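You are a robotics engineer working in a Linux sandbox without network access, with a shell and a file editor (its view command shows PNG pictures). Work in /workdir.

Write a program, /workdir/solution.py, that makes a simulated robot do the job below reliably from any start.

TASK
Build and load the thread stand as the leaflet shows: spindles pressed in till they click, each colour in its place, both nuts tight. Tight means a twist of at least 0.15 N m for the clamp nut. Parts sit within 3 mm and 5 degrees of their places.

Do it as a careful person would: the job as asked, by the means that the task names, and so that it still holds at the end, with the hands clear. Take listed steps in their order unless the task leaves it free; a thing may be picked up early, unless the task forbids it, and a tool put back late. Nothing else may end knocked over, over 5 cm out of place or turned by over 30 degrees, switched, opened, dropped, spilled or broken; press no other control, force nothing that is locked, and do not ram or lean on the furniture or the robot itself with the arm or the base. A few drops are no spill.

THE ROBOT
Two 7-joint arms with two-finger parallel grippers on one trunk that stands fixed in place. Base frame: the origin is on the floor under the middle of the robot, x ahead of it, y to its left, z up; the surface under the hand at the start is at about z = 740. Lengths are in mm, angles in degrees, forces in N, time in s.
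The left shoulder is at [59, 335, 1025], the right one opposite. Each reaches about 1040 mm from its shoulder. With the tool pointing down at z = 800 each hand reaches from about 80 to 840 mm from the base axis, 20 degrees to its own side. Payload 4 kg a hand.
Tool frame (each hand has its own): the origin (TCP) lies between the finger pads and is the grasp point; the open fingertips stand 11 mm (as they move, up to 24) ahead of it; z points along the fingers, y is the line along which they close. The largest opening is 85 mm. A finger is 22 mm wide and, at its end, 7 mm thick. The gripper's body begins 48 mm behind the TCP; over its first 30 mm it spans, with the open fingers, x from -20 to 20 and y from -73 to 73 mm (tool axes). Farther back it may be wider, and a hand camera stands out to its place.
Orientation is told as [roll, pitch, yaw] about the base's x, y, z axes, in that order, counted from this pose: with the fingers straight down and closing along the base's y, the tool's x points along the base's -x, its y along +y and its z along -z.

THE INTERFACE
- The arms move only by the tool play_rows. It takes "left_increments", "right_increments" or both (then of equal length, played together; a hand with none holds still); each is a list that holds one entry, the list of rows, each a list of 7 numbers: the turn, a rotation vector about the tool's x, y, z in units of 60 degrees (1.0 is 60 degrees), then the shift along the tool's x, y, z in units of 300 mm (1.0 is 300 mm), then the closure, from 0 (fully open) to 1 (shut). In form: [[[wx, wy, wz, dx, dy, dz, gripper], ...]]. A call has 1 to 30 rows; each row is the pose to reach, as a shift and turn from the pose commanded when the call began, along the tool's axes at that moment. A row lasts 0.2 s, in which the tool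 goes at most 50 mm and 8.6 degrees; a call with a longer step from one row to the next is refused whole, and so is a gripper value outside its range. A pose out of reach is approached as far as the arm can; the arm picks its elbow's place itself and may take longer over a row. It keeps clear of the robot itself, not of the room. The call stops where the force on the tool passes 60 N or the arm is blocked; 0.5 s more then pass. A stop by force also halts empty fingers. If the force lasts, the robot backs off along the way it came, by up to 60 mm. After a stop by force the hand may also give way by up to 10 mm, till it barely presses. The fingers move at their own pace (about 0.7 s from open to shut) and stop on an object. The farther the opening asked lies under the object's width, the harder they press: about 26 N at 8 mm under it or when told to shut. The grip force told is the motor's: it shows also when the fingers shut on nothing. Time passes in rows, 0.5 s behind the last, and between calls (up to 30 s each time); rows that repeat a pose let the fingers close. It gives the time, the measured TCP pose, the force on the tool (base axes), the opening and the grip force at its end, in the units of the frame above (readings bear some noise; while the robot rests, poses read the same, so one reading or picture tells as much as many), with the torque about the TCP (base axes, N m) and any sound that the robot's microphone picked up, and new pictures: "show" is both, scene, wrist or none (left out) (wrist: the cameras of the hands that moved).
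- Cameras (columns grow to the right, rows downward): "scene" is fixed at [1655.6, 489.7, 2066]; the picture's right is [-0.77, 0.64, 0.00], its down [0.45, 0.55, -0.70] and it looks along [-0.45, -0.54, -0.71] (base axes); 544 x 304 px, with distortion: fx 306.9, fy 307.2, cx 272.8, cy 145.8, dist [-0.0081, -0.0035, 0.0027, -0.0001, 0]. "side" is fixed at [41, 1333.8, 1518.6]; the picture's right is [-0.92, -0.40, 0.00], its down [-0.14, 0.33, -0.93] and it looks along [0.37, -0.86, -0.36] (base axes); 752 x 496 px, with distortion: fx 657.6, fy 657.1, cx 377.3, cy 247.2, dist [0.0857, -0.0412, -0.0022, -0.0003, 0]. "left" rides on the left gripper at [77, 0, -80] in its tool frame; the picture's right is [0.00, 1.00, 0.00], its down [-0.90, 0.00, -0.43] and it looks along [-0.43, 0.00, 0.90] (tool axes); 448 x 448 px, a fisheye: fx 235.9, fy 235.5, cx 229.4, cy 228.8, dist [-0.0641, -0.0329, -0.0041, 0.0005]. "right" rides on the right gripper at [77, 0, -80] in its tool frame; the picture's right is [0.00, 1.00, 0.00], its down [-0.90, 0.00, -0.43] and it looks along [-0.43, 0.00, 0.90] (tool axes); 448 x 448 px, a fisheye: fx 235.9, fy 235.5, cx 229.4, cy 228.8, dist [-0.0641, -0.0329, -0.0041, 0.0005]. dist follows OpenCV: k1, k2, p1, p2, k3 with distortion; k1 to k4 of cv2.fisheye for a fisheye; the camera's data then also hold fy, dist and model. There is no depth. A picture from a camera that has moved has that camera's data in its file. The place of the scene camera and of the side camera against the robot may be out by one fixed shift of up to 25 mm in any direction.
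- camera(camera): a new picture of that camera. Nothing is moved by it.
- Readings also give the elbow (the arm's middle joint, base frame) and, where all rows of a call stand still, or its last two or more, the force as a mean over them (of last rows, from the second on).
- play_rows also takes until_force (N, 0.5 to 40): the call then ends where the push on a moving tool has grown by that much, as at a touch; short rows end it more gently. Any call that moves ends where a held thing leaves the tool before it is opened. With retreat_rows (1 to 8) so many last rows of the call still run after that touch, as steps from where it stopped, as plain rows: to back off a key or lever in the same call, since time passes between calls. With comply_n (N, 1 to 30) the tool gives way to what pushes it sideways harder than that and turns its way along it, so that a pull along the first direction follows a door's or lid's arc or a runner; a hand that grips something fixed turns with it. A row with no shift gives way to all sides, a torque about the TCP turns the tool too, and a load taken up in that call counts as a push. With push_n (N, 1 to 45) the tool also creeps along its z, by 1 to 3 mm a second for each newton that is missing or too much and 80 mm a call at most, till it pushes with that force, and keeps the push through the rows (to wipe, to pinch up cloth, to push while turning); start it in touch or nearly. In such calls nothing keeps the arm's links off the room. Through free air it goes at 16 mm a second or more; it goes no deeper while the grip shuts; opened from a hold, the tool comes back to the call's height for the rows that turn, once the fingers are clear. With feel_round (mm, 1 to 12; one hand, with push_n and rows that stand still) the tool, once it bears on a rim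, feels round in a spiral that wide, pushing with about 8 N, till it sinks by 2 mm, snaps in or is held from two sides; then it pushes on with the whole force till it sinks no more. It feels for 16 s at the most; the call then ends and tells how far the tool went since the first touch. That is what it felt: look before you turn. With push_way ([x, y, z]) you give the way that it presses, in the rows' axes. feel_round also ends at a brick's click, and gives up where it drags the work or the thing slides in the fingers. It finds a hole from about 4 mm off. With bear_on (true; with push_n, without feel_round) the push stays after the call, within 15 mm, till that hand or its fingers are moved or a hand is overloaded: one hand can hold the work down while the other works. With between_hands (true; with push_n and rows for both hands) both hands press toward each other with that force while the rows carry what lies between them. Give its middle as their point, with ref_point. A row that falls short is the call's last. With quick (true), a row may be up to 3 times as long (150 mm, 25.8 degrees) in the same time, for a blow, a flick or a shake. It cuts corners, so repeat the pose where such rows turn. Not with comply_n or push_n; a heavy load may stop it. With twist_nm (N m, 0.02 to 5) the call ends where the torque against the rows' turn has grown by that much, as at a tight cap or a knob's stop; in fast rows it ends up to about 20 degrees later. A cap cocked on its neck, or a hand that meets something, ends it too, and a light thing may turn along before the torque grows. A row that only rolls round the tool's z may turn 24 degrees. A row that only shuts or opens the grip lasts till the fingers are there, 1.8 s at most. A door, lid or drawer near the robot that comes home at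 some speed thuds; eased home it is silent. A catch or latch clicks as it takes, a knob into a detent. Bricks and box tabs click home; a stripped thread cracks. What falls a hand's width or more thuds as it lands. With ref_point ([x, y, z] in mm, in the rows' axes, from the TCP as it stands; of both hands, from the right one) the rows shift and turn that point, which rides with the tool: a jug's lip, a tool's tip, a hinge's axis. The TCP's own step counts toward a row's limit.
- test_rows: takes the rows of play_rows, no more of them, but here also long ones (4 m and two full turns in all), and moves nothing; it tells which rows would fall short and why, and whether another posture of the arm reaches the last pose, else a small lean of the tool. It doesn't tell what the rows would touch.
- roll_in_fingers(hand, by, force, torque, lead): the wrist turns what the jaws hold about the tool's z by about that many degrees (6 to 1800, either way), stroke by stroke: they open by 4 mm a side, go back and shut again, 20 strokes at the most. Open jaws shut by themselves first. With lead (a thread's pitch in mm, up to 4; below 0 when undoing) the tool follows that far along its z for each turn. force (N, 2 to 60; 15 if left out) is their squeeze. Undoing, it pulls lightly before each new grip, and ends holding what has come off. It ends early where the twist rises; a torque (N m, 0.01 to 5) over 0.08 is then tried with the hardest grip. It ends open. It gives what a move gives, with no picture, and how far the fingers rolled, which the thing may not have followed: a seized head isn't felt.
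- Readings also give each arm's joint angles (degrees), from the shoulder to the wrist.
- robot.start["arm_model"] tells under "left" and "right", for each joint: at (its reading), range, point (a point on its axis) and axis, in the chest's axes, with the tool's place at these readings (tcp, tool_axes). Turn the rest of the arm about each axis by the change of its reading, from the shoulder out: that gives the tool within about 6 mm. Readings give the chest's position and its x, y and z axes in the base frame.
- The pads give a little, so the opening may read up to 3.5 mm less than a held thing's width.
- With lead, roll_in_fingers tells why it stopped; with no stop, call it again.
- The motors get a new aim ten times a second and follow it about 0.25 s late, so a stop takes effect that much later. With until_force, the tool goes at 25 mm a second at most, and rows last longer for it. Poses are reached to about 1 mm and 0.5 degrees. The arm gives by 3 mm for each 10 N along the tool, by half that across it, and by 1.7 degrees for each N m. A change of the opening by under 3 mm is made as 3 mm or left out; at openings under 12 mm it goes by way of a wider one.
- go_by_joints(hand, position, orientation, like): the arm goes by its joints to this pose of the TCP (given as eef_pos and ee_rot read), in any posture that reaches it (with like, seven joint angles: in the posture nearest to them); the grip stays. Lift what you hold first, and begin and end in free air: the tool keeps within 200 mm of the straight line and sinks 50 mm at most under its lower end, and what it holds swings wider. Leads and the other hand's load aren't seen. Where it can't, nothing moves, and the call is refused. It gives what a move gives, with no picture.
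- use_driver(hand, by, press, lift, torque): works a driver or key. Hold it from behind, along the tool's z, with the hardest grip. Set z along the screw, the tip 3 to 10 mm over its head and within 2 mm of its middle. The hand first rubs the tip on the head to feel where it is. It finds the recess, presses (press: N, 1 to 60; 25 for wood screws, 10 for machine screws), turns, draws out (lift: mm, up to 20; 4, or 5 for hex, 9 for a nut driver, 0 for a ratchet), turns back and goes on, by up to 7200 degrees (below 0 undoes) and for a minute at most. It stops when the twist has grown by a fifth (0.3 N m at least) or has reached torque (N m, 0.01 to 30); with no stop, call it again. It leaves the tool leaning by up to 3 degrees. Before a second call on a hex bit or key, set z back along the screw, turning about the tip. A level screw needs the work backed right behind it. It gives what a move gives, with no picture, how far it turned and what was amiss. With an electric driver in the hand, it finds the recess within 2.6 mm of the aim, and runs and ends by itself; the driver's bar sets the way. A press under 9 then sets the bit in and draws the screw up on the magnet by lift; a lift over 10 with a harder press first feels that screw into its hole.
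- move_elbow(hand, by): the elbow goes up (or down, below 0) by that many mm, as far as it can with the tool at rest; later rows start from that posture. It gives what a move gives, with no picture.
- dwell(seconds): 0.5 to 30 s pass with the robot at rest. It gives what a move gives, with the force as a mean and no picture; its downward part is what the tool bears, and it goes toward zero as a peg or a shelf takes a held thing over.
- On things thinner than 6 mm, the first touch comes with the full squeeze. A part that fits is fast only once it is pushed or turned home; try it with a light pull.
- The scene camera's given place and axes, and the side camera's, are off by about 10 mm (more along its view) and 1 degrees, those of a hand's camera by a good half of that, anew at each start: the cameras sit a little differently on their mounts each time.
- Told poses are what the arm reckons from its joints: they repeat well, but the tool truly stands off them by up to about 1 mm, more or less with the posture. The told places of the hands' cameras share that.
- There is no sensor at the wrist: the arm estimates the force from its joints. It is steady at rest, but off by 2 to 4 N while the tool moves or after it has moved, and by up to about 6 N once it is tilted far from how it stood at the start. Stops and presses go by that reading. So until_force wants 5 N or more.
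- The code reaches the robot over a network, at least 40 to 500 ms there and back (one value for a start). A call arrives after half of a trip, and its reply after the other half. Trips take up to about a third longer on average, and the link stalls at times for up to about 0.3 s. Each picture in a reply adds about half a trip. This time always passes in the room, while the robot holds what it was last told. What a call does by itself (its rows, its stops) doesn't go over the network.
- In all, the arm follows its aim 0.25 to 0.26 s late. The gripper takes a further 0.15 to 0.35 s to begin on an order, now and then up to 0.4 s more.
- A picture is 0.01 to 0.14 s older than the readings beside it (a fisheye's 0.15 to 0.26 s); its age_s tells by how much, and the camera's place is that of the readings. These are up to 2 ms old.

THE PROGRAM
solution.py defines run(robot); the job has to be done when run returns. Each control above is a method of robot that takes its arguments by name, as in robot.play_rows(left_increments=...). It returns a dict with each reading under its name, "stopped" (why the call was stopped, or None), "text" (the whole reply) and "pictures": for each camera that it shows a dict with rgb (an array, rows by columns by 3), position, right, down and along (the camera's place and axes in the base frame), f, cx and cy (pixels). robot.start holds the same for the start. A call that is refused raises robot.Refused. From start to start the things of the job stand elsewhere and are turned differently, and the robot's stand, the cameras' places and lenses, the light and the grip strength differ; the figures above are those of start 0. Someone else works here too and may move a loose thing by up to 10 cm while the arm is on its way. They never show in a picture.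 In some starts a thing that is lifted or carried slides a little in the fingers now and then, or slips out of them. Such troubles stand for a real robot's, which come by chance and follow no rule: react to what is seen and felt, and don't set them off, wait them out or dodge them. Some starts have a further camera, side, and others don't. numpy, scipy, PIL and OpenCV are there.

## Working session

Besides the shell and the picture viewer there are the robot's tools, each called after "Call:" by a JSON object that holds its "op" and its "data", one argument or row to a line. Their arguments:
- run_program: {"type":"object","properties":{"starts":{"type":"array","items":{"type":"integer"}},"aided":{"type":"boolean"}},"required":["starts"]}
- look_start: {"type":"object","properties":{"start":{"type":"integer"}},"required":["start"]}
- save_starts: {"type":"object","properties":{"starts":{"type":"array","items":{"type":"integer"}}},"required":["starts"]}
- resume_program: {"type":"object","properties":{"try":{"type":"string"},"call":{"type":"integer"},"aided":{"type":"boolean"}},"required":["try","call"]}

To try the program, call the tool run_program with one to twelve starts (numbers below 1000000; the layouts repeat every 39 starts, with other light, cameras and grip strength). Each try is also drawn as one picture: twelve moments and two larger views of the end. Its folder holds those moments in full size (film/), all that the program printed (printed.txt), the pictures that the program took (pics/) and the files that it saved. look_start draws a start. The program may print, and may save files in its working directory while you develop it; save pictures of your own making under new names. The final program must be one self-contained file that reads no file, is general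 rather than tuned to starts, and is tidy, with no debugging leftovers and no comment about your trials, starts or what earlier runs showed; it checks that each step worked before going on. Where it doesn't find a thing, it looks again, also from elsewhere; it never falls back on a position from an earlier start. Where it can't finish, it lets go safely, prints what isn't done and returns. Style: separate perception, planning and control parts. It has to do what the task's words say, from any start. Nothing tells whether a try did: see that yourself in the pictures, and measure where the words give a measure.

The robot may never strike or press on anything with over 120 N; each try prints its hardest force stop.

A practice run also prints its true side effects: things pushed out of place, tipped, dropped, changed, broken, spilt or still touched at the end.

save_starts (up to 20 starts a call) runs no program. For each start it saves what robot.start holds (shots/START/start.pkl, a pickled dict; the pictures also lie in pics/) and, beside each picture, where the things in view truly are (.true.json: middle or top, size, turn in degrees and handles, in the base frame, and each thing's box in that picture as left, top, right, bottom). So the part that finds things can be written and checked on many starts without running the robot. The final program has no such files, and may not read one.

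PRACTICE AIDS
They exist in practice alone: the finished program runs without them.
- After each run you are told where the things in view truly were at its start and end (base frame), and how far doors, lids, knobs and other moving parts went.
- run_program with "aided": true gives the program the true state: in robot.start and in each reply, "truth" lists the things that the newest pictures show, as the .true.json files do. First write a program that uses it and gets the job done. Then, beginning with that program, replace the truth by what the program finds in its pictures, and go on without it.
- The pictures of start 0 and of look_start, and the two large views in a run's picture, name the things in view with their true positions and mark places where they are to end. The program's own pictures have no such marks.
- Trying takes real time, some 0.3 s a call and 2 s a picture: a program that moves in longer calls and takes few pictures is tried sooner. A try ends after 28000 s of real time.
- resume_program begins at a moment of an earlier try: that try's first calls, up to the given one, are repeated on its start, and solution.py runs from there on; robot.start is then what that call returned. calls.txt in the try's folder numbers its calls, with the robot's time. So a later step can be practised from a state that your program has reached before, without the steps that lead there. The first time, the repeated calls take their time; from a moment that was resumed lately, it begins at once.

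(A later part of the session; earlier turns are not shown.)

Call:
{"op": "run_program", "data": {
  "starts": [508,511,515,519,523,526,529,533,537,541]
}}

```text
start 508: the program ran to its end; ended at 1257 s after 411 calls; force stops 0; side effects: none; picture: runs/031_start508/film.png
truly, at the start (base frame, mm): red mini cone middle [455.0, 433.0, 759.0], turned 167.0 degrees; yellow mini cone middle [386.0, 177.0, 786.0], turned -123.0 degrees; blue mini cone middle [539.0, 200.0, 786.0], turned 138.0 degrees; green mini cone middle [360.0, 295.0, 786.0], turned -130.0 degrees; white mini cone middle [622.0, 332.0, 786.0], turned 81.0 degrees; purple mini cone middle [490.0, 289.0, 786.0], turned 60.0 degrees; square post middle [620.0, -295.0, 836.0], turned -90.0 degrees; square post middle [620.0, -375.0, 836.0], turned -90.0 degrees; thread guide bar middle [402.0, -65.0, 766.0], turned -90.0 degrees; spare bobbin middle [622.0, 157.0, 758.0], turned 103.0 degrees; cone spindle middle [715.0, -182.0, 764.0], turned 125.0 degrees; cone spindle middle [364.0, -357.0, 764.0], turned 132.0 degrees; cone spindle middle [439.0, -408.0, 764.0], turned 29.0 degrees; cone spindle middle [679.0, -456.0, 764.0], turned -7.0 degrees; cone spindle middle [496.0, -458.0, 764.0], turned -39.0 degrees; cone spindle middle [605.0, -448.0, 764.0], turned 103.0 degrees
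truly, at the end (base frame, mm): red mini cone middle [595.0, 6.0, 808.0], turned -68.0 degrees; yellow mini cone middle [596.0, -65.0, 808.0], turned 105.0 degrees; blue mini cone middle [596.0, -137.0, 808.0], turned -122.0 degrees; green mini cone middle [515.0, 7.0, 808.0], turned -130.0 degrees; white mini cone middle [516.0, -65.0, 808.0], turned -9.0 degrees; purple mini cone middle [516.0, -137.0, 808.0], turned -151.0 degrees; square post middle [555.0, 63.0, 840.0], turned 89.0 degrees; square post middle [555.0, -193.0, 840.0], turned -92.0 degrees; thread guide bar middle [556.0, -66.0, 910.0], turned -90.0 degrees; spare bobbin middle [498.0, -193.0, 770.0], turned 102.0 degrees; cone spindle middle [515.0, 7.0, 789.0], turned -170.0 degrees; cone spindle middle [595.0, -137.0, 789.0], turned 77.0 degrees; cone spindle middle [515.0, -137.0, 789.0], turned -136.0 degrees; cone spindle middle [595.0, -65.0, 789.0], turned 71.0 degrees; cone spindle middle [595.0, 7.0, 789.0], turned 73.0 degrees; cone spindle middle [515.0, -65.0, 789.0], turned 165.0 degrees
Setback with the right nut: it is not where it was seen

start 511: the program ran to its end; ended at 1359 s after 465 calls; force stops 0; side effects: none; picture: runs/031_start511/film.png
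truly, at the start (base frame, mm): red mini cone middle [428.0, 325.0, 786.0], turned -14.0 degrees; yellow mini cone middle [591.0, 221.0, 786.0], turned 148.0 degrees; blue mini cone middle [647.0, 324.0, 786.0], turned 161.0 degrees; green mini cone middle [451.0, 414.0, 786.0], turned -50.0 degrees; white mini cone middle [490.0, 251.0, 786.0], turned 55.0 degrees; purple mini cone middle [538.0, 361.0, 786.0], turned 69.0 degrees; square post middle [670.0, -195.0, 836.0], turned -90.0 degrees; square post middle [670.0, -275.0, 836.0], turned -90.0 degrees; thread guide bar middle [452.0, 35.0, 766.0], turned -90.0 degrees; spare bobbin middle [668.0, 263.0, 758.0], turned -105.0 degrees; cone spindle middle [734.0, -306.0, 764.0], turned 124.0 degrees; cone spindle middle [708.0, -143.0, 764.0], turned -18.0 degrees; cone spindle middle [570.0, -388.0, 758.0], turned 177.0 degrees; cone spindle middle [649.0, -382.0, 764.0], turned 98.0 degrees; cone spindle middle [716.0, -70.0, 764.0], turned -126.0 degrees; cone spindle middle [718.0, -236.0, 764.0], turned 137.0 degrees
truly, at the end (base frame, mm): red mini cone middle [645.0, 108.0, 808.0], turned 6.0 degrees; yellow mini cone middle [645.0, 36.0, 808.0], turned 139.0 degrees; blue mini cone middle [646.0, -36.0, 808.0], turned 172.0 degrees; green mini cone middle [566.0, 108.0, 808.0], turned 140.0 degrees; white mini cone middle [566.0, 36.0, 808.0], turned -85.0 degrees; purple mini cone middle [565.0, -36.0, 808.0], turned -72.0 degrees; square post middle [605.0, 163.0, 840.0], turned 0.0 degrees; square post middle [605.0, -93.0, 840.0], turned -1.0 degrees; thread guide bar middle [605.0, 35.0, 910.0], turned -90.0 degrees; spare bobbin middle [547.0, -93.0, 770.0], turned -92.0 degrees; cone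 spindle middle [645.0, -37.0, 789.0], turned -149.0 degrees; cone spindle middle [565.0, 35.0, 789.0], turned 120.0 degrees; cone spindle middle [565.0, 107.0, 789.0], turned -152.0 degrees; cone spindle middle [645.0, 35.0, 789.0], turned 62.0 degrees; cone spindle middle [645.0, 107.0, 789.0], turned 91.0 degrees; cone spindle middle [565.0, -37.0, 789.0], turned -162.0 degrees

start 515: the program ran to its end; ended at 1504 s after 507 calls; force stops 0; side effects: none; picture: runs/031_start515/film.png
truly, at the start (base frame, mm): red mini cone middle [471.0, 344.0, 786.0], turned 93.0 degrees; yellow mini cone middle [384.0, 378.0, 786.0], turned 30.0 degrees; blue mini cone middle [525.0, 455.0, 786.0], turned -74.0 degrees; green mini cone middle [644.0, 291.0, 786.0], turned 16.0 degrees; white mini cone middle [607.0, 497.0, 786.0], turned -19.0 degrees; purple mini cone middle [479.0, 271.0, 786.0], turned 108.0 degrees; square post middle [620.0, -145.0, 836.0], turned -90.0 degrees; square post middle [620.0, -225.0, 836.0], turned -90.0 degrees; thread guide bar middle [402.0, 85.0, 766.0], turned -90.0 degrees; spare bobbin middle [429.0, 491.0, 758.0], turned 30.0 degrees; cone spindle middle [644.0, -261.0, 764.0], turned 166.0 degrees; cone spindle middle [464.0, -330.0, 764.0], turned -105.0 degrees; cone spindle middle [445.0, -136.0, 771.0], turned 88.0 degrees; cone spindle middle [710.0, -60.0, 764.0], turned -49.0 degrees; cone spindle middle [669.0, -151.0, 764.0], turned 162.0 degrees; cone spindle middle [334.0, -296.0, 758.0], turned 58.0 degrees
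truly, at the end (base frame, mm): red mini cone middle [594.0, 157.0, 808.0], turned 133.0 degrees; yellow mini cone middle [595.0, 85.0, 808.0], turned 30.0 degrees; blue mini cone middle [595.0, 12.0, 808.0], turned 86.0 degrees; green mini cone middle [514.0, 157.0, 808.0], turned 115.0 degrees; white mini cone middle [516.0, 84.0, 808.0], turned -19.0 degrees; purple mini cone middle [515.0, 12.0, 808.0], turned 123.0 degrees; square post middle [555.0, 213.0, 840.0], turned -180.0 degrees; square post middle [555.0, -43.0, 840.0], turned -2.0 degrees; thread guide bar middle [555.0, 85.0, 910.0], turned 90.0 degrees; spare bobbin middle [497.0, -43.0, 770.0], turned 80.0 degrees; cone spindle middle [515.0, 157.0, 789.0], turned 92.0 degrees; cone spindle middle [595.0, 157.0, 789.0], turned 96.0 degrees; cone spindle middle [595.0, 13.0, 789.0], turned 74.0 degrees; cone spindle middle [515.0, 85.0, 789.0], turned 80.0 degrees; cone spindle middle [595.0, 85.0, 789.0], turned 79.0 degrees; clamp nut middle [555.0, -43.0, 920.0], turned -32.0 degrees
Setback with the bobbin: the fingers did not get hold of it
Setback with the purple cone: stopped in row 5 (left hand): the held thing left the tool
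Setback with the right post: stopped in row 20 (right hand): the held thing left the tool

start 519: the program ran to its end; ended at 1596 s after 465 calls; force stops 0; side effects: none; picture: runs/031_start519/film.png
truly, at the start (base frame, mm): red mini cone middle [428.0, 270.0, 786.0], turned -17.0 degrees; yellow mini cone middle [639.0, -110.0, 786.0], turned -61.0 degrees; blue mini cone middle [549.0, 168.0, 786.0], turned -13.0 degrees; green mini cone middle [402.0, 195.0, 786.0], turned 47.0 degrees; white mini cone middle [322.0, 230.0, 786.0], turned 37.0 degrees; purple mini cone middle [355.0, 318.0, 786.0], turned 54.0 degrees; square post middle [570.0, -245.0, 836.0], turned -90.0 degrees; square post middle [570.0, -325.0, 836.0], turned -90.0 degrees; thread guide bar middle [352.0, -15.0, 766.0], turned -90.0 degrees; spare bobbin middle [397.0, 428.0, 750.0], turned -179.0 degrees; cone spindle middle [663.0, -329.0, 764.0], turned 106.0 degrees; cone spindle middle [351.0, -317.0, 764.0], turned -121.0 degrees; cone spindle middle [488.0, -378.0, 771.0], turned 176.0 degrees; cone spindle middle [279.0, -272.0, 759.0], turned -40.0 degrees; cone spindle middle [458.0, -431.0, 764.0], turned -103.0 degrees; cone spindle middle [595.0, -398.0, 764.0], turned 84.0 degrees
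truly, at the end (base frame, mm): red mini cone middle [544.0, 57.0, 808.0], turned -177.0 degrees; yellow mini cone middle [545.0, -16.0, 808.0], turned -11.0 degrees; blue mini cone middle [544.0, -87.0, 808.0], turned -152.0 degrees; green mini cone middle [465.0, 57.0, 808.0], turned -33.0 degrees; white mini cone middle [465.0, -15.0, 808.0], turned -83.0 degrees; purple mini cone middle [465.0, -87.0, 808.0], turned -86.0 degrees; square post middle [505.0, 113.0, 840.0], turned 89.0 degrees; square post middle [505.0, -143.0, 840.0], turned -91.0 degrees; thread guide bar middle [506.0, -14.0, 910.0], turned -90.0 degrees; spare bobbin middle [448.0, -143.0, 770.0], turned 90.0 degrees; cone spindle middle [465.0, 57.0, 789.0], turned 81.0 degrees; cone spindle middle [545.0, 57.0, 789.0], turned 113.0 degrees; cone spindle middle [465.0, -15.0, 789.0], turned 79.0 degrees; cone spindle middle [465.0, -87.0, 789.0], turned 179.0 degrees; cone spindle middle [545.0, -15.0, 789.0], turned 121.0 degrees; cone spindle middle [545.0, -87.0, 789.0], turned 74.0 degrees

start 523: the program ran to its end; ended at 1285 s after 404 calls; force stops 0; side effects: none; picture: runs/031_start523/film.png
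truly, at the start (base frame, mm): red mini cone middle [278.0, 202.0, 786.0], turned -4.0 degrees; yellow mini cone middle [347.0, 149.0, 786.0], turned 57.0 degrees; blue mini cone middle [516.0, 360.0, 786.0], turned -44.0 degrees; green mini cone middle [431.0, 414.0, 759.0], turned 166.0 degrees; white mini cone middle [280.0, 316.0, 786.0], turned 68.0 degrees; purple mini cone middle [490.0, 208.0, 786.0], turned 63.0 degrees; square post middle [520.0, -295.0, 836.0], turned -90.0 degrees; square post middle [520.0, -375.0, 836.0], turned -90.0 degrees; thread guide bar middle [302.0, -65.0, 766.0], turned -90.0 degrees; spare bobbin middle [228.0, -76.0, 746.0], turned 81.0 degrees; cone spindle middle [237.0, -318.0, 758.0], turned 88.0 degrees; cone spindle middle [605.0, -363.0, 764.0], turned -150.0 degrees; cone spindle middle [509.0, -445.0, 764.0], turned 32.0 degrees; cone spindle middle [613.0, -230.0, 764.0], turned 5.0 degrees; cone spindle middle [583.0, -449.0, 764.0], turned -46.0 degrees; cone spindle middle [392.0, -466.0, 764.0], turned 153.0 degrees
truly, at the end (base frame, mm): red mini cone middle [496.0, 8.0, 808.0], turned -165.0 degrees; yellow mini cone middle [496.0, -64.0, 808.0], turned -83.0 degrees; blue mini cone middle [494.0, -137.0, 808.0], turned -74.0 degrees; green mini cone middle [416.0, 8.0, 808.0], turned -149.0 degrees; white mini cone middle [415.0, -65.0, 808.0], turned -72.0 degrees; purple mini cone middle [416.0, -137.0, 808.0], turned 33.0 degrees; square post middle [456.0, 63.0, 841.0], turned -90.0 degrees; square post middle [456.0, -192.0, 841.0], turned -90.0 degrees; thread guide bar middle [457.0, -65.0, 910.0], turned 90.0 degrees; spare bobbin middle [397.0, -193.0, 770.0], turned 150.0 degrees; cone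 spindle middle [415.0, -65.0, 789.0], turned -110.0 degrees; cone spindle middle [415.0, -137.0, 789.0], turned -178.0 degrees; cone spindle middle [495.0, -65.0, 789.0], turned -150.0 degrees; cone spindle middle [495.0, -137.0, 789.0], turned 177.0 degrees; cone spindle middle [495.0, 7.0, 789.0], turned 73.0 degrees; cone spindle middle [415.0, 7.0, 789.0], turned -159.0 degrees

start 526: the program ran to its end; ended at 1471 s after 451 calls; force stops 0; side effects: none; picture: runs/031_start526/film.png
truly, at the start (base frame, mm): red mini cone middle [426.0, 221.0, 786.0], turned 11.0 degrees; yellow mini cone middle [593.0, 138.0, 786.0], turned 81.0 degrees; blue mini cone middle [593.0, 286.0, 786.0], turned 37.0 degrees; green mini cone middle [480.0, 376.0, 759.0], turned 176.0 degrees; white mini cone middle [481.0, 82.0, 786.0], turned 12.0 degrees; purple mini cone middle [353.0, 380.0, 759.0], turned -3.0 degrees; square post middle [570.0, -345.0, 836.0], turned -90.0 degrees; square post middle [570.0, -425.0, 836.0], turned -90.0 degrees; thread guide bar middle [352.0, -115.0, 766.0], turned -90.0 degrees; spare bobbin middle [319.0, 210.0, 758.0], turned 115.0 degrees; cone spindle middle [363.0, -467.0, 764.0], turned -168.0 degrees; cone spindle middle [656.0, -454.0, 764.0], turned 59.0 degrees; cone spindle middle [654.0, -358.0, 764.0], turned 108.0 degrees; cone spindle middle [560.0, -525.0, 764.0], turned -81.0 degrees; cone spindle middle [629.0, -289.0, 764.0], turned 133.0 degrees; cone spindle middle [313.0, -362.0, 764.0], turned -125.0 degrees
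truly, at the end (base frame, mm): red mini cone middle [545.0, -42.0, 808.0], turned -129.0 degrees; yellow mini cone middle [544.0, -114.0, 808.0], turned -88.0 degrees; blue mini cone middle [545.0, -186.0, 808.0], turned -82.0 degrees; green mini cone middle [466.0, -42.0, 808.0], turned 136.0 degrees; white mini cone middle [466.0, -115.0, 808.0], turned 112.0 degrees; purple mini cone middle [466.0, -186.0, 808.0], turned -152.0 degrees; square post middle [505.0, 13.0, 840.0], turned -92.0 degrees; square post middle [505.0, -243.0, 840.0], turned -91.0 degrees; thread guide bar middle [505.0, -115.0, 910.0], turned -90.0 degrees; spare bobbin middle [447.0, -242.0, 770.0], turned 6.0 degrees; cone spindle middle [465.0, -43.0, 789.0], turned -18.0 degrees; cone spindle middle [465.0, -115.0, 789.0], turned 8.0 degrees; cone spindle middle [545.0, -115.0, 789.0], turned 7.0 degrees; cone spindle middle [545.0, -43.0, 789.0], turned 65.0 degrees; cone spindle middle [545.0, -187.0, 789.0], turned 11.0 degrees; cone spindle middle [465.0, -187.0, 789.0], turned 8.0 degrees
Setback with the left nut: it is not where it was seen

start 529: the program ran to its end; ended at 1236 s after 402 calls; force stops 0; side effects: none; picture: runs/031_start529/film.png
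truly, at the start (base frame, mm): red mini cone middle [393.0, 304.0, 786.0], turned -45.0 degrees; yellow mini cone middle [546.0, 63.0, 786.0], turned 2.0 degrees; blue mini cone middle [464.0, 139.0, 786.0], turned -91.0 degrees; green mini cone middle [339.0, 185.0, 786.0], turned -16.0 degrees; white mini cone middle [527.0, 385.0, 759.0], turned -176.0 degrees; purple mini cone middle [586.0, 311.0, 786.0], turned 147.0 degrees; square post middle [570.0, -345.0, 836.0], turned -90.0 degrees; square post middle [570.0, -425.0, 836.0], turned -90.0 degrees; thread guide bar middle [352.0, -115.0, 766.0], turned -90.0 degrees; spare bobbin middle [520.0, 269.0, 758.0], turned -80.0 degrees; cone spindle middle [612.0, -256.0, 764.0], turned -169.0 degrees; cone spindle middle [357.0, -295.0, 764.0], turned -100.0 degrees; cone spindle middle [494.0, -474.0, 771.0], turned 133.0 degrees; cone spindle middle [628.0, -166.0, 764.0], turned 57.0 degrees; cone spindle middle [640.0, -342.0, 764.0], turned -137.0 degrees; cone spindle middle [379.0, -524.0, 764.0], turned -136.0 degrees
truly, at the end (base frame, mm): red mini cone middle [546.0, -43.0, 808.0], turned 94.0 degrees; yellow mini cone middle [545.0, -116.0, 808.0], turned -28.0 degrees; blue mini cone middle [545.0, -187.0, 808.0], turned 19.0 degrees; green mini cone middle [466.0, -43.0, 808.0], turned 84.0 degrees; white mini cone middle [466.0, -114.0, 808.0], turned 171.0 degrees; purple mini cone middle [465.0, -187.0, 808.0], turned 157.0 degrees; square post middle [505.0, 13.0, 840.0], turned -91.0 degrees; square post middle [505.0, -243.0, 840.0], turned -91.0 degrees; thread guide bar middle [506.0, -115.0, 910.0], turned -90.0 degrees; spare bobbin middle [448.0, -243.0, 770.0], turned -1.0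 degrees; cone spindle middle [545.0, -43.0, 789.0], turned 119.0 degrees; cone spindle middle [545.0, -115.0, 789.0], turned -3.0 degrees; cone spindle middle [465.0, -187.0, 789.0], turned -2.0 degrees; cone spindle middle [465.0, -43.0, 789.0], turned 0.0 degrees; cone spindle middle [465.0, -115.0, 789.0], turned -10.0 degrees; cone spindle middle [545.0, -187.0, 789.0], turned -3.0 degrees

start 533: the program ran to its end; ended at 1432 s after 473 calls; force stops 0; side effects: none; picture: runs/031_start533/film.png
truly, at the start (base frame, mm): red mini cone middle [408.0, 558.0, 759.0], turned -4.0 degrees; yellow mini cone middle [249.0, 375.0, 786.0], turned -30.0 degrees; blue mini cone middle [529.0, 407.0, 786.0], turned 5.0 degrees; green mini cone middle [404.0, 291.0, 786.0], turned 38.0 degrees; white mini cone middle [481.0, 338.0, 786.0], turned -24.0 degrees; purple mini cone middle [523.0, 508.0, 786.0], turned 115.0 degrees; square post middle [520.0, -145.0, 836.0], turned -90.0 degrees; square post middle [520.0, -225.0, 836.0], turned -90.0 degrees; thread guide bar middle [302.0, 85.0, 766.0], turned -90.0 degrees; spare bobbin middle [256.0, 309.0, 758.0], turned -25.0 degrees; cone spindle middle [608.0, 45.0, 764.0], turned 119.0 degrees; cone spindle middle [309.0, -250.0, 764.0], turned 180.0 degrees; cone spindle middle [292.0, -104.0, 764.0], turned 74.0 degrees; cone spindle middle [315.0, -214.0, 764.0], turned -118.0 degrees; cone spindle middle [610.0, -98.0, 764.0], turned -13.0 degrees; cone spindle middle [531.0, -278.0, 764.0], turned 115.0 degrees
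truly, at the end (base frame, mm): red mini cone middle [495.0, 157.0, 808.0], turned -164.0 degrees; yellow mini cone middle [495.0, 86.0, 808.0], turned 31.0 degrees; blue mini cone middle [495.0, 13.0, 808.0], turned -54.0 degrees; green mini cone middle [414.0, 157.0, 808.0], turned 37.0 degrees; white mini cone middle [415.0, 85.0, 808.0], turned -34.0 degrees; purple mini cone middle [414.0, 13.0, 808.0], turned 25.0 degrees; square post middle [455.0, 213.0, 840.0], turned 179.0 degrees; square post middle [455.0, -43.0, 840.0], turned -91.0 degrees; thread guide bar middle [455.0, 85.0, 910.0], turned 90.0 degrees; spare bobbin middle [396.0, -42.0, 770.0], turned -95.0 degrees; cone spindle middle [415.0, 85.0, 789.0], turned -10.0 degrees; cone spindle middle [495.0, 157.0, 789.0], turned -31.0 degrees; cone spindle middle [495.0, 13.0, 789.0], turned -134.0 degrees; cone spindle middle [495.0, 85.0, 789.0], turned 29.0 degrees; cone spindle middle [415.0, 13.0, 789.0], turned 75.0 degrees; clamp nut middle [455.0, -43.0, 920.0], turned 52.0 degrees
Setback with spindle 3: it is not where it was seen
Setback with spindle 5: stopped in row 8 (right hand): the held thing left the tool

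start 537: the program ran to its end; ended at 1394 s after 433 calls; force stops 0; side effects: none; picture: runs/031_start537/film.png
truly, at the start (base frame, mm): red mini cone middle [683.0, 342.0, 786.0], turned -138.0 degrees; yellow mini cone middle [402.0, 351.0, 786.0], turned 46.0 degrees; blue mini cone middle [647.0, 214.0, 786.0], turned 174.0 degrees; green mini cone middle [409.0, 277.0, 786.0], turned 9.0 degrees; white mini cone middle [589.0, 435.0, 786.0], turned -179.0 degrees; purple mini cone middle [583.0, 262.0, 786.0], turned -102.0 degrees; square post middle [670.0, -195.0, 836.0], turned -90.0 degrees; square post middle [670.0, -275.0, 836.0], turned -90.0 degrees; thread guide bar middle [452.0, 35.0, 766.0], turned -90.0 degrees; spare bobbin middle [465.0, 438.0, 758.0], turned -41.0 degrees; cone spindle middle [723.0, -192.0, 764.0], turned -67.0 degrees; cone spindle middle [489.0, -339.0, 764.0], turned 131.0 degrees; cone spindle middle [397.0, -151.0, 758.0], turned 71.0 degrees; cone spindle middle [548.0, -380.0, 764.0], turned -18.0 degrees; cone spindle middle [613.0, -275.0, 772.0], turned -126.0 degrees; cone spindle middle [417.0, -266.0, 764.0], turned 136.0 degrees
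truly, at the end (base frame, mm): red mini cone middle [645.0, 108.0, 808.0], turned 42.0 degrees; yellow mini cone middle [645.0, 36.0, 808.0], turned 156.0 degrees; blue mini cone middle [645.0, -36.0, 808.0], turned -166.0 degrees; green mini cone middle [564.0, 108.0, 808.0], turned -104.0 degrees; white mini cone middle [566.0, 36.0, 808.0], turned -129.0 degrees; purple mini cone middle [566.0, -36.0, 808.0], turned -42.0 degrees; square post middle [605.0, -93.0, 840.0], turned -92.0 degrees; square post middle [605.0, 163.0, 840.0], turned -1.0 degrees; thread guide bar middle [606.0, 36.0, 910.0], turned -90.0 degrees; spare bobbin middle [547.0, -92.0, 770.0], turned -20.0 degrees; cone spindle middle [565.0, -37.0, 789.0], turned 143.0 degrees; cone spindle middle [565.0, 107.0, 789.0], turned -152.0 degrees; cone spindle middle [565.0, 35.0, 789.0], turned -142.0 degrees; cone spindle middle [645.0, 35.0, 789.0], turned 70.0 degrees; cone spindle middle [645.0, 107.0, 789.0], turned 97.0 degrees; cone spindle middle [645.0, -37.0, 789.0], turned 68.0 degrees
Setback with the green cone: it is not where it was seen

start 541: the program ran to its end; ended at 1340 s after 427 calls; force stops 0; side effects: none; picture: runs/031_start541/film.png
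truly, at the start (base frame, mm): red mini cone middle [372.0, 167.0, 786.0], turned -166.0 degrees; yellow mini cone middle [639.0, 360.0, 786.0], turned -147.0 degrees; blue mini cone middle [624.0, 132.0, 786.0], turned 144.0 degrees; green mini cone middle [362.0, 279.0, 786.0], turned -27.0 degrees; white mini cone middle [625.0, 285.0, 786.0], turned -73.0 degrees; purple mini cone middle [479.0, 139.0, 786.0], turned -69.0 degrees; square post middle [620.0, -295.0, 836.0], turned -90.0 degrees; square post middle [620.0, -375.0, 836.0], turned -90.0 degrees; thread guide bar middle [402.0, -65.0, 766.0], turned -90.0 degrees; spare bobbin middle [497.0, 345.0, 758.0], turned 91.0 degrees; cone spindle middle [704.0, -208.0, 764.0], turned -170.0 degrees; cone spindle middle [660.0, -324.0, 764.0], turned 179.0 degrees; cone spindle middle [355.0, -285.0, 764.0], turned -173.0 degrees; cone spindle middle [508.0, -470.0, 764.0], turned -108.0 degrees; cone spindle middle [696.0, -393.0, 764.0], turned 43.0 degrees; cone spindle middle [449.0, -323.0, 772.0], turned 46.0 degrees
truly, at the end (base frame, mm): red mini cone middle [595.0, 7.0, 808.0], turned 105.0 degrees; yellow mini cone middle [595.0, -65.0, 808.0], turned -127.0 degrees; blue mini cone middle [595.0, -137.0, 808.0], turned 104.0 degrees; green mini cone middle [515.0, 8.0, 808.0], turned 93.0 degrees; white mini cone middle [514.0, -65.0, 808.0], turned 108.0 degrees; purple mini cone middle [515.0, -137.0, 808.0], turned 151.0 degrees; square post middle [555.0, 63.0, 840.0], turned 89.0 degrees; square post middle [555.0, -193.0, 840.0], turned -91.0 degrees; thread guide bar middle [556.0, -64.0, 910.0], turned -90.0 degrees; spare bobbin middle [497.0, -193.0, 770.0], turned 161.0 degrees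; cone spindle middle [515.0, 7.0, 789.0], turned -161.0 degrees; cone spindle middle [515.0, -137.0, 789.0], turned 70.0 degrees; cone spindle middle [595.0, -65.0, 789.0], turned 77.0 degrees; cone spindle middle [595.0, -137.0, 789.0], turned -159.0 degrees; cone spindle middle [515.0, -65.0, 789.0], turned -156.0 degrees; cone spindle middle [595.0, 7.0, 789.0], turned 78.0 degrees
```

```bash
cd /workdir && export OMP_NUM_THREADS=1 && cmp solution.py keep_clean_031.py && cmp solution.py runs/031_start508/solution.py && echo same && cat t61.py && timeout 300 python3 t61.py runs/031_*; for d in runs/031_*; do echo $d $(grep -c roll_in_fingers $d/calls.txt) $(grep -c -E "Stopped|clearing" $d/printed.txt); done
```

```text
same
from P import *
import json,os
# t61.py runs... : the last hand picture of each run and the last from the other post
ims=[]
for d in sys.argv[1:]:
    F=sorted(glob.glob(d+'/pics/*.png')); calls=[l.split() for l in open(d+'/calls.txt')]
    cams=[i for i,c in enumerate(calls) if c[3]=='camera']; F=[f for f in F if not os.path.basename(f).startswith('000')]
    rolls=[i for i,c in enumerate(calls) if c[3].startswith('roll')]
    after=sorted({min(k for k,i in enumerate(cams) if i>r) for r in rolls}) if rolls else []
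    for k in after[-2:]:
        im=np.ascontiguousarray(cv2.imread(F[k])[...,::-1][110:350,110:350]); ims.append(label(cv2.resize(im,(215,215)),d.split('start')[1]+' %d rolls'%len(rolls)))
save('v/a.png',montage(ims,6))
runs/031_start508 6 0
runs/031_start511 6 0
runs/031_start515 6 0
runs/031_start519 6 0
runs/031_start523 7 0
runs/031_start526 6 0
runs/031_start529 6 0
runs/031_start533 6 0
runs/031_start537 6 0
runs/031_start541 6 0
```

View /workdir/v/a.png

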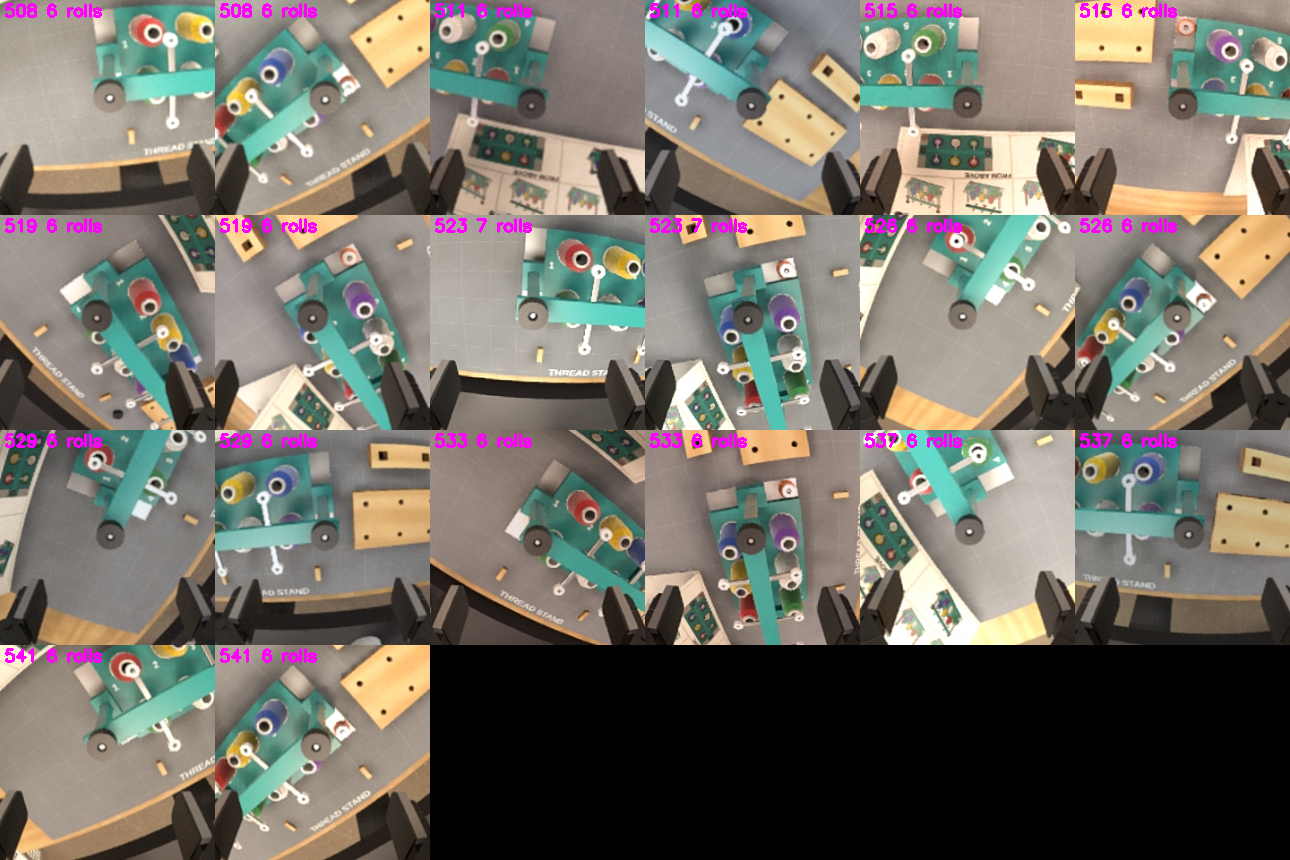

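View /workdir/runs/031_start515/film.png

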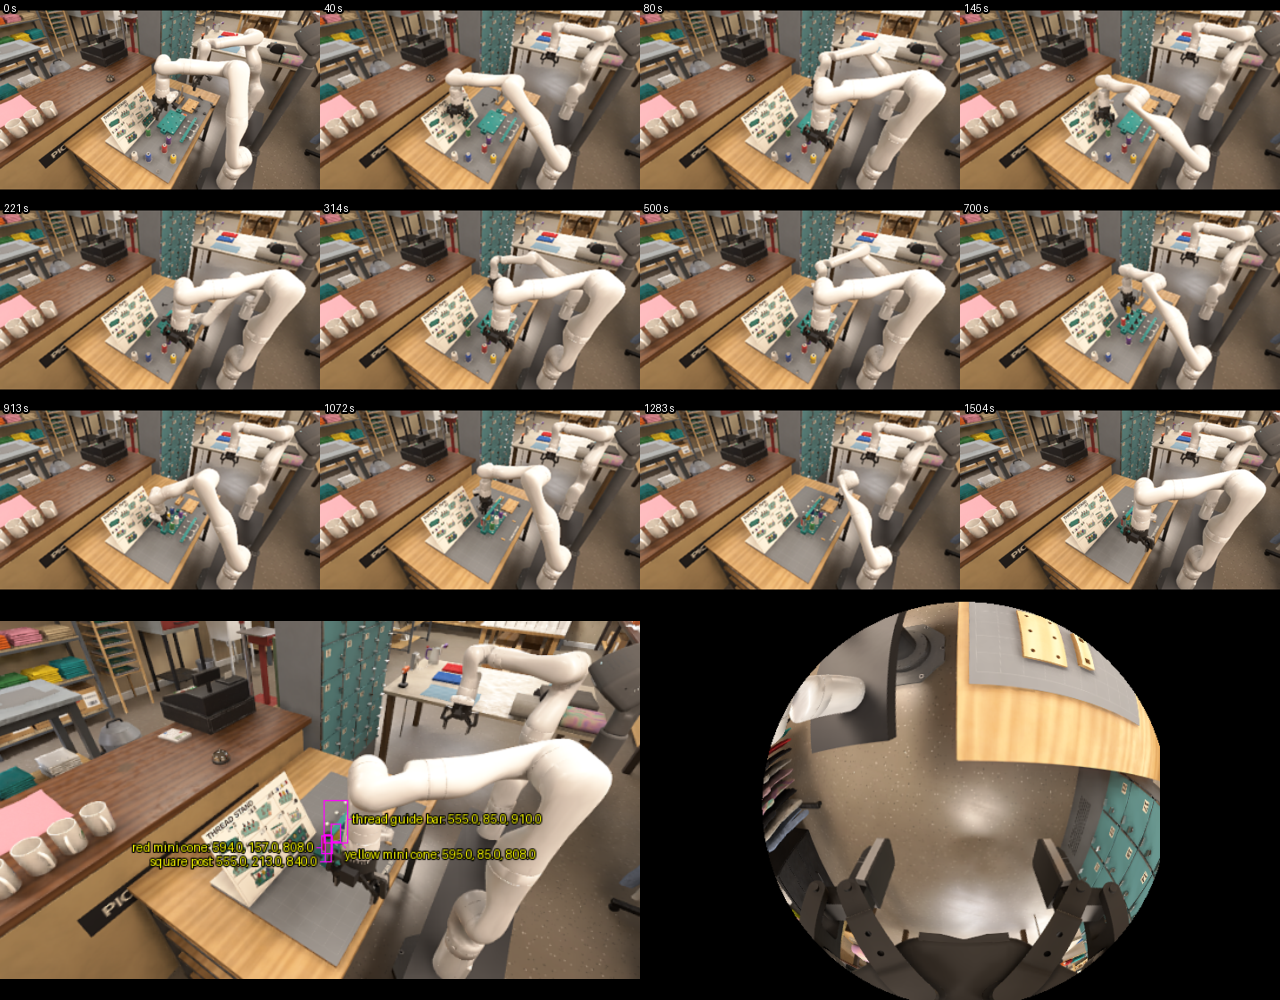

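```bash
cd /workdir && grep -n "^import\|^from\|print(" solution.py; grep -n -i -E "#.*(start [0-9]|trial|earlier run|debug|todo)" solution.py; python3 -m pyflakes solution.py 2>&1 | head -5; cat runs/031_*/printed.txt | cut -c1-120; cmp solution.py runs/031_start541/solution.py && echo unchanged
```

```text
7:import re
8:from dataclasses import dataclass, field, replace
9:from functools import cached_property, lru_cache
11:import cv2
12:import numpy as np
13:from scipy import ndimage
14:from scipy.linalg import block_diag
15:from scipy.optimize import least_squares
16:from scipy.spatial.transform import Rotation
826:    def footprint(self, kind, level):
1036:        base = Search(views, self.WORKPLACE, self.WORKPLACE_HALF, step=5.0).footprint(BASE, BASE_TOP)
2040:                print(f"While clearing the hands: {setback}")
2055:                print(f"Setback with {step.name}: {setback}")
2229:        print(f"Stopped: {trouble}. Not done: {', '.join(step.name for step in job.steps)}.")
python3.13: No module named pyflakes
Setback with the right nut: it is not where it was seen
Setback with the bobbin: the fingers did not get hold of it
Setback with the purple cone: stopped in row 5 (left hand): the held thing left the tool
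Setback with the right post: stopped in row 20 (right hand): the held thing left the tool
Setback with the left nut: it is not where it was seen
Setback with spindle 3: it is not where it was seen
Setback with spindle 5: stopped in row 8 (right hand): the held thing left the tool
Setback with the green cone: it is not where it was seen
unchanged
```

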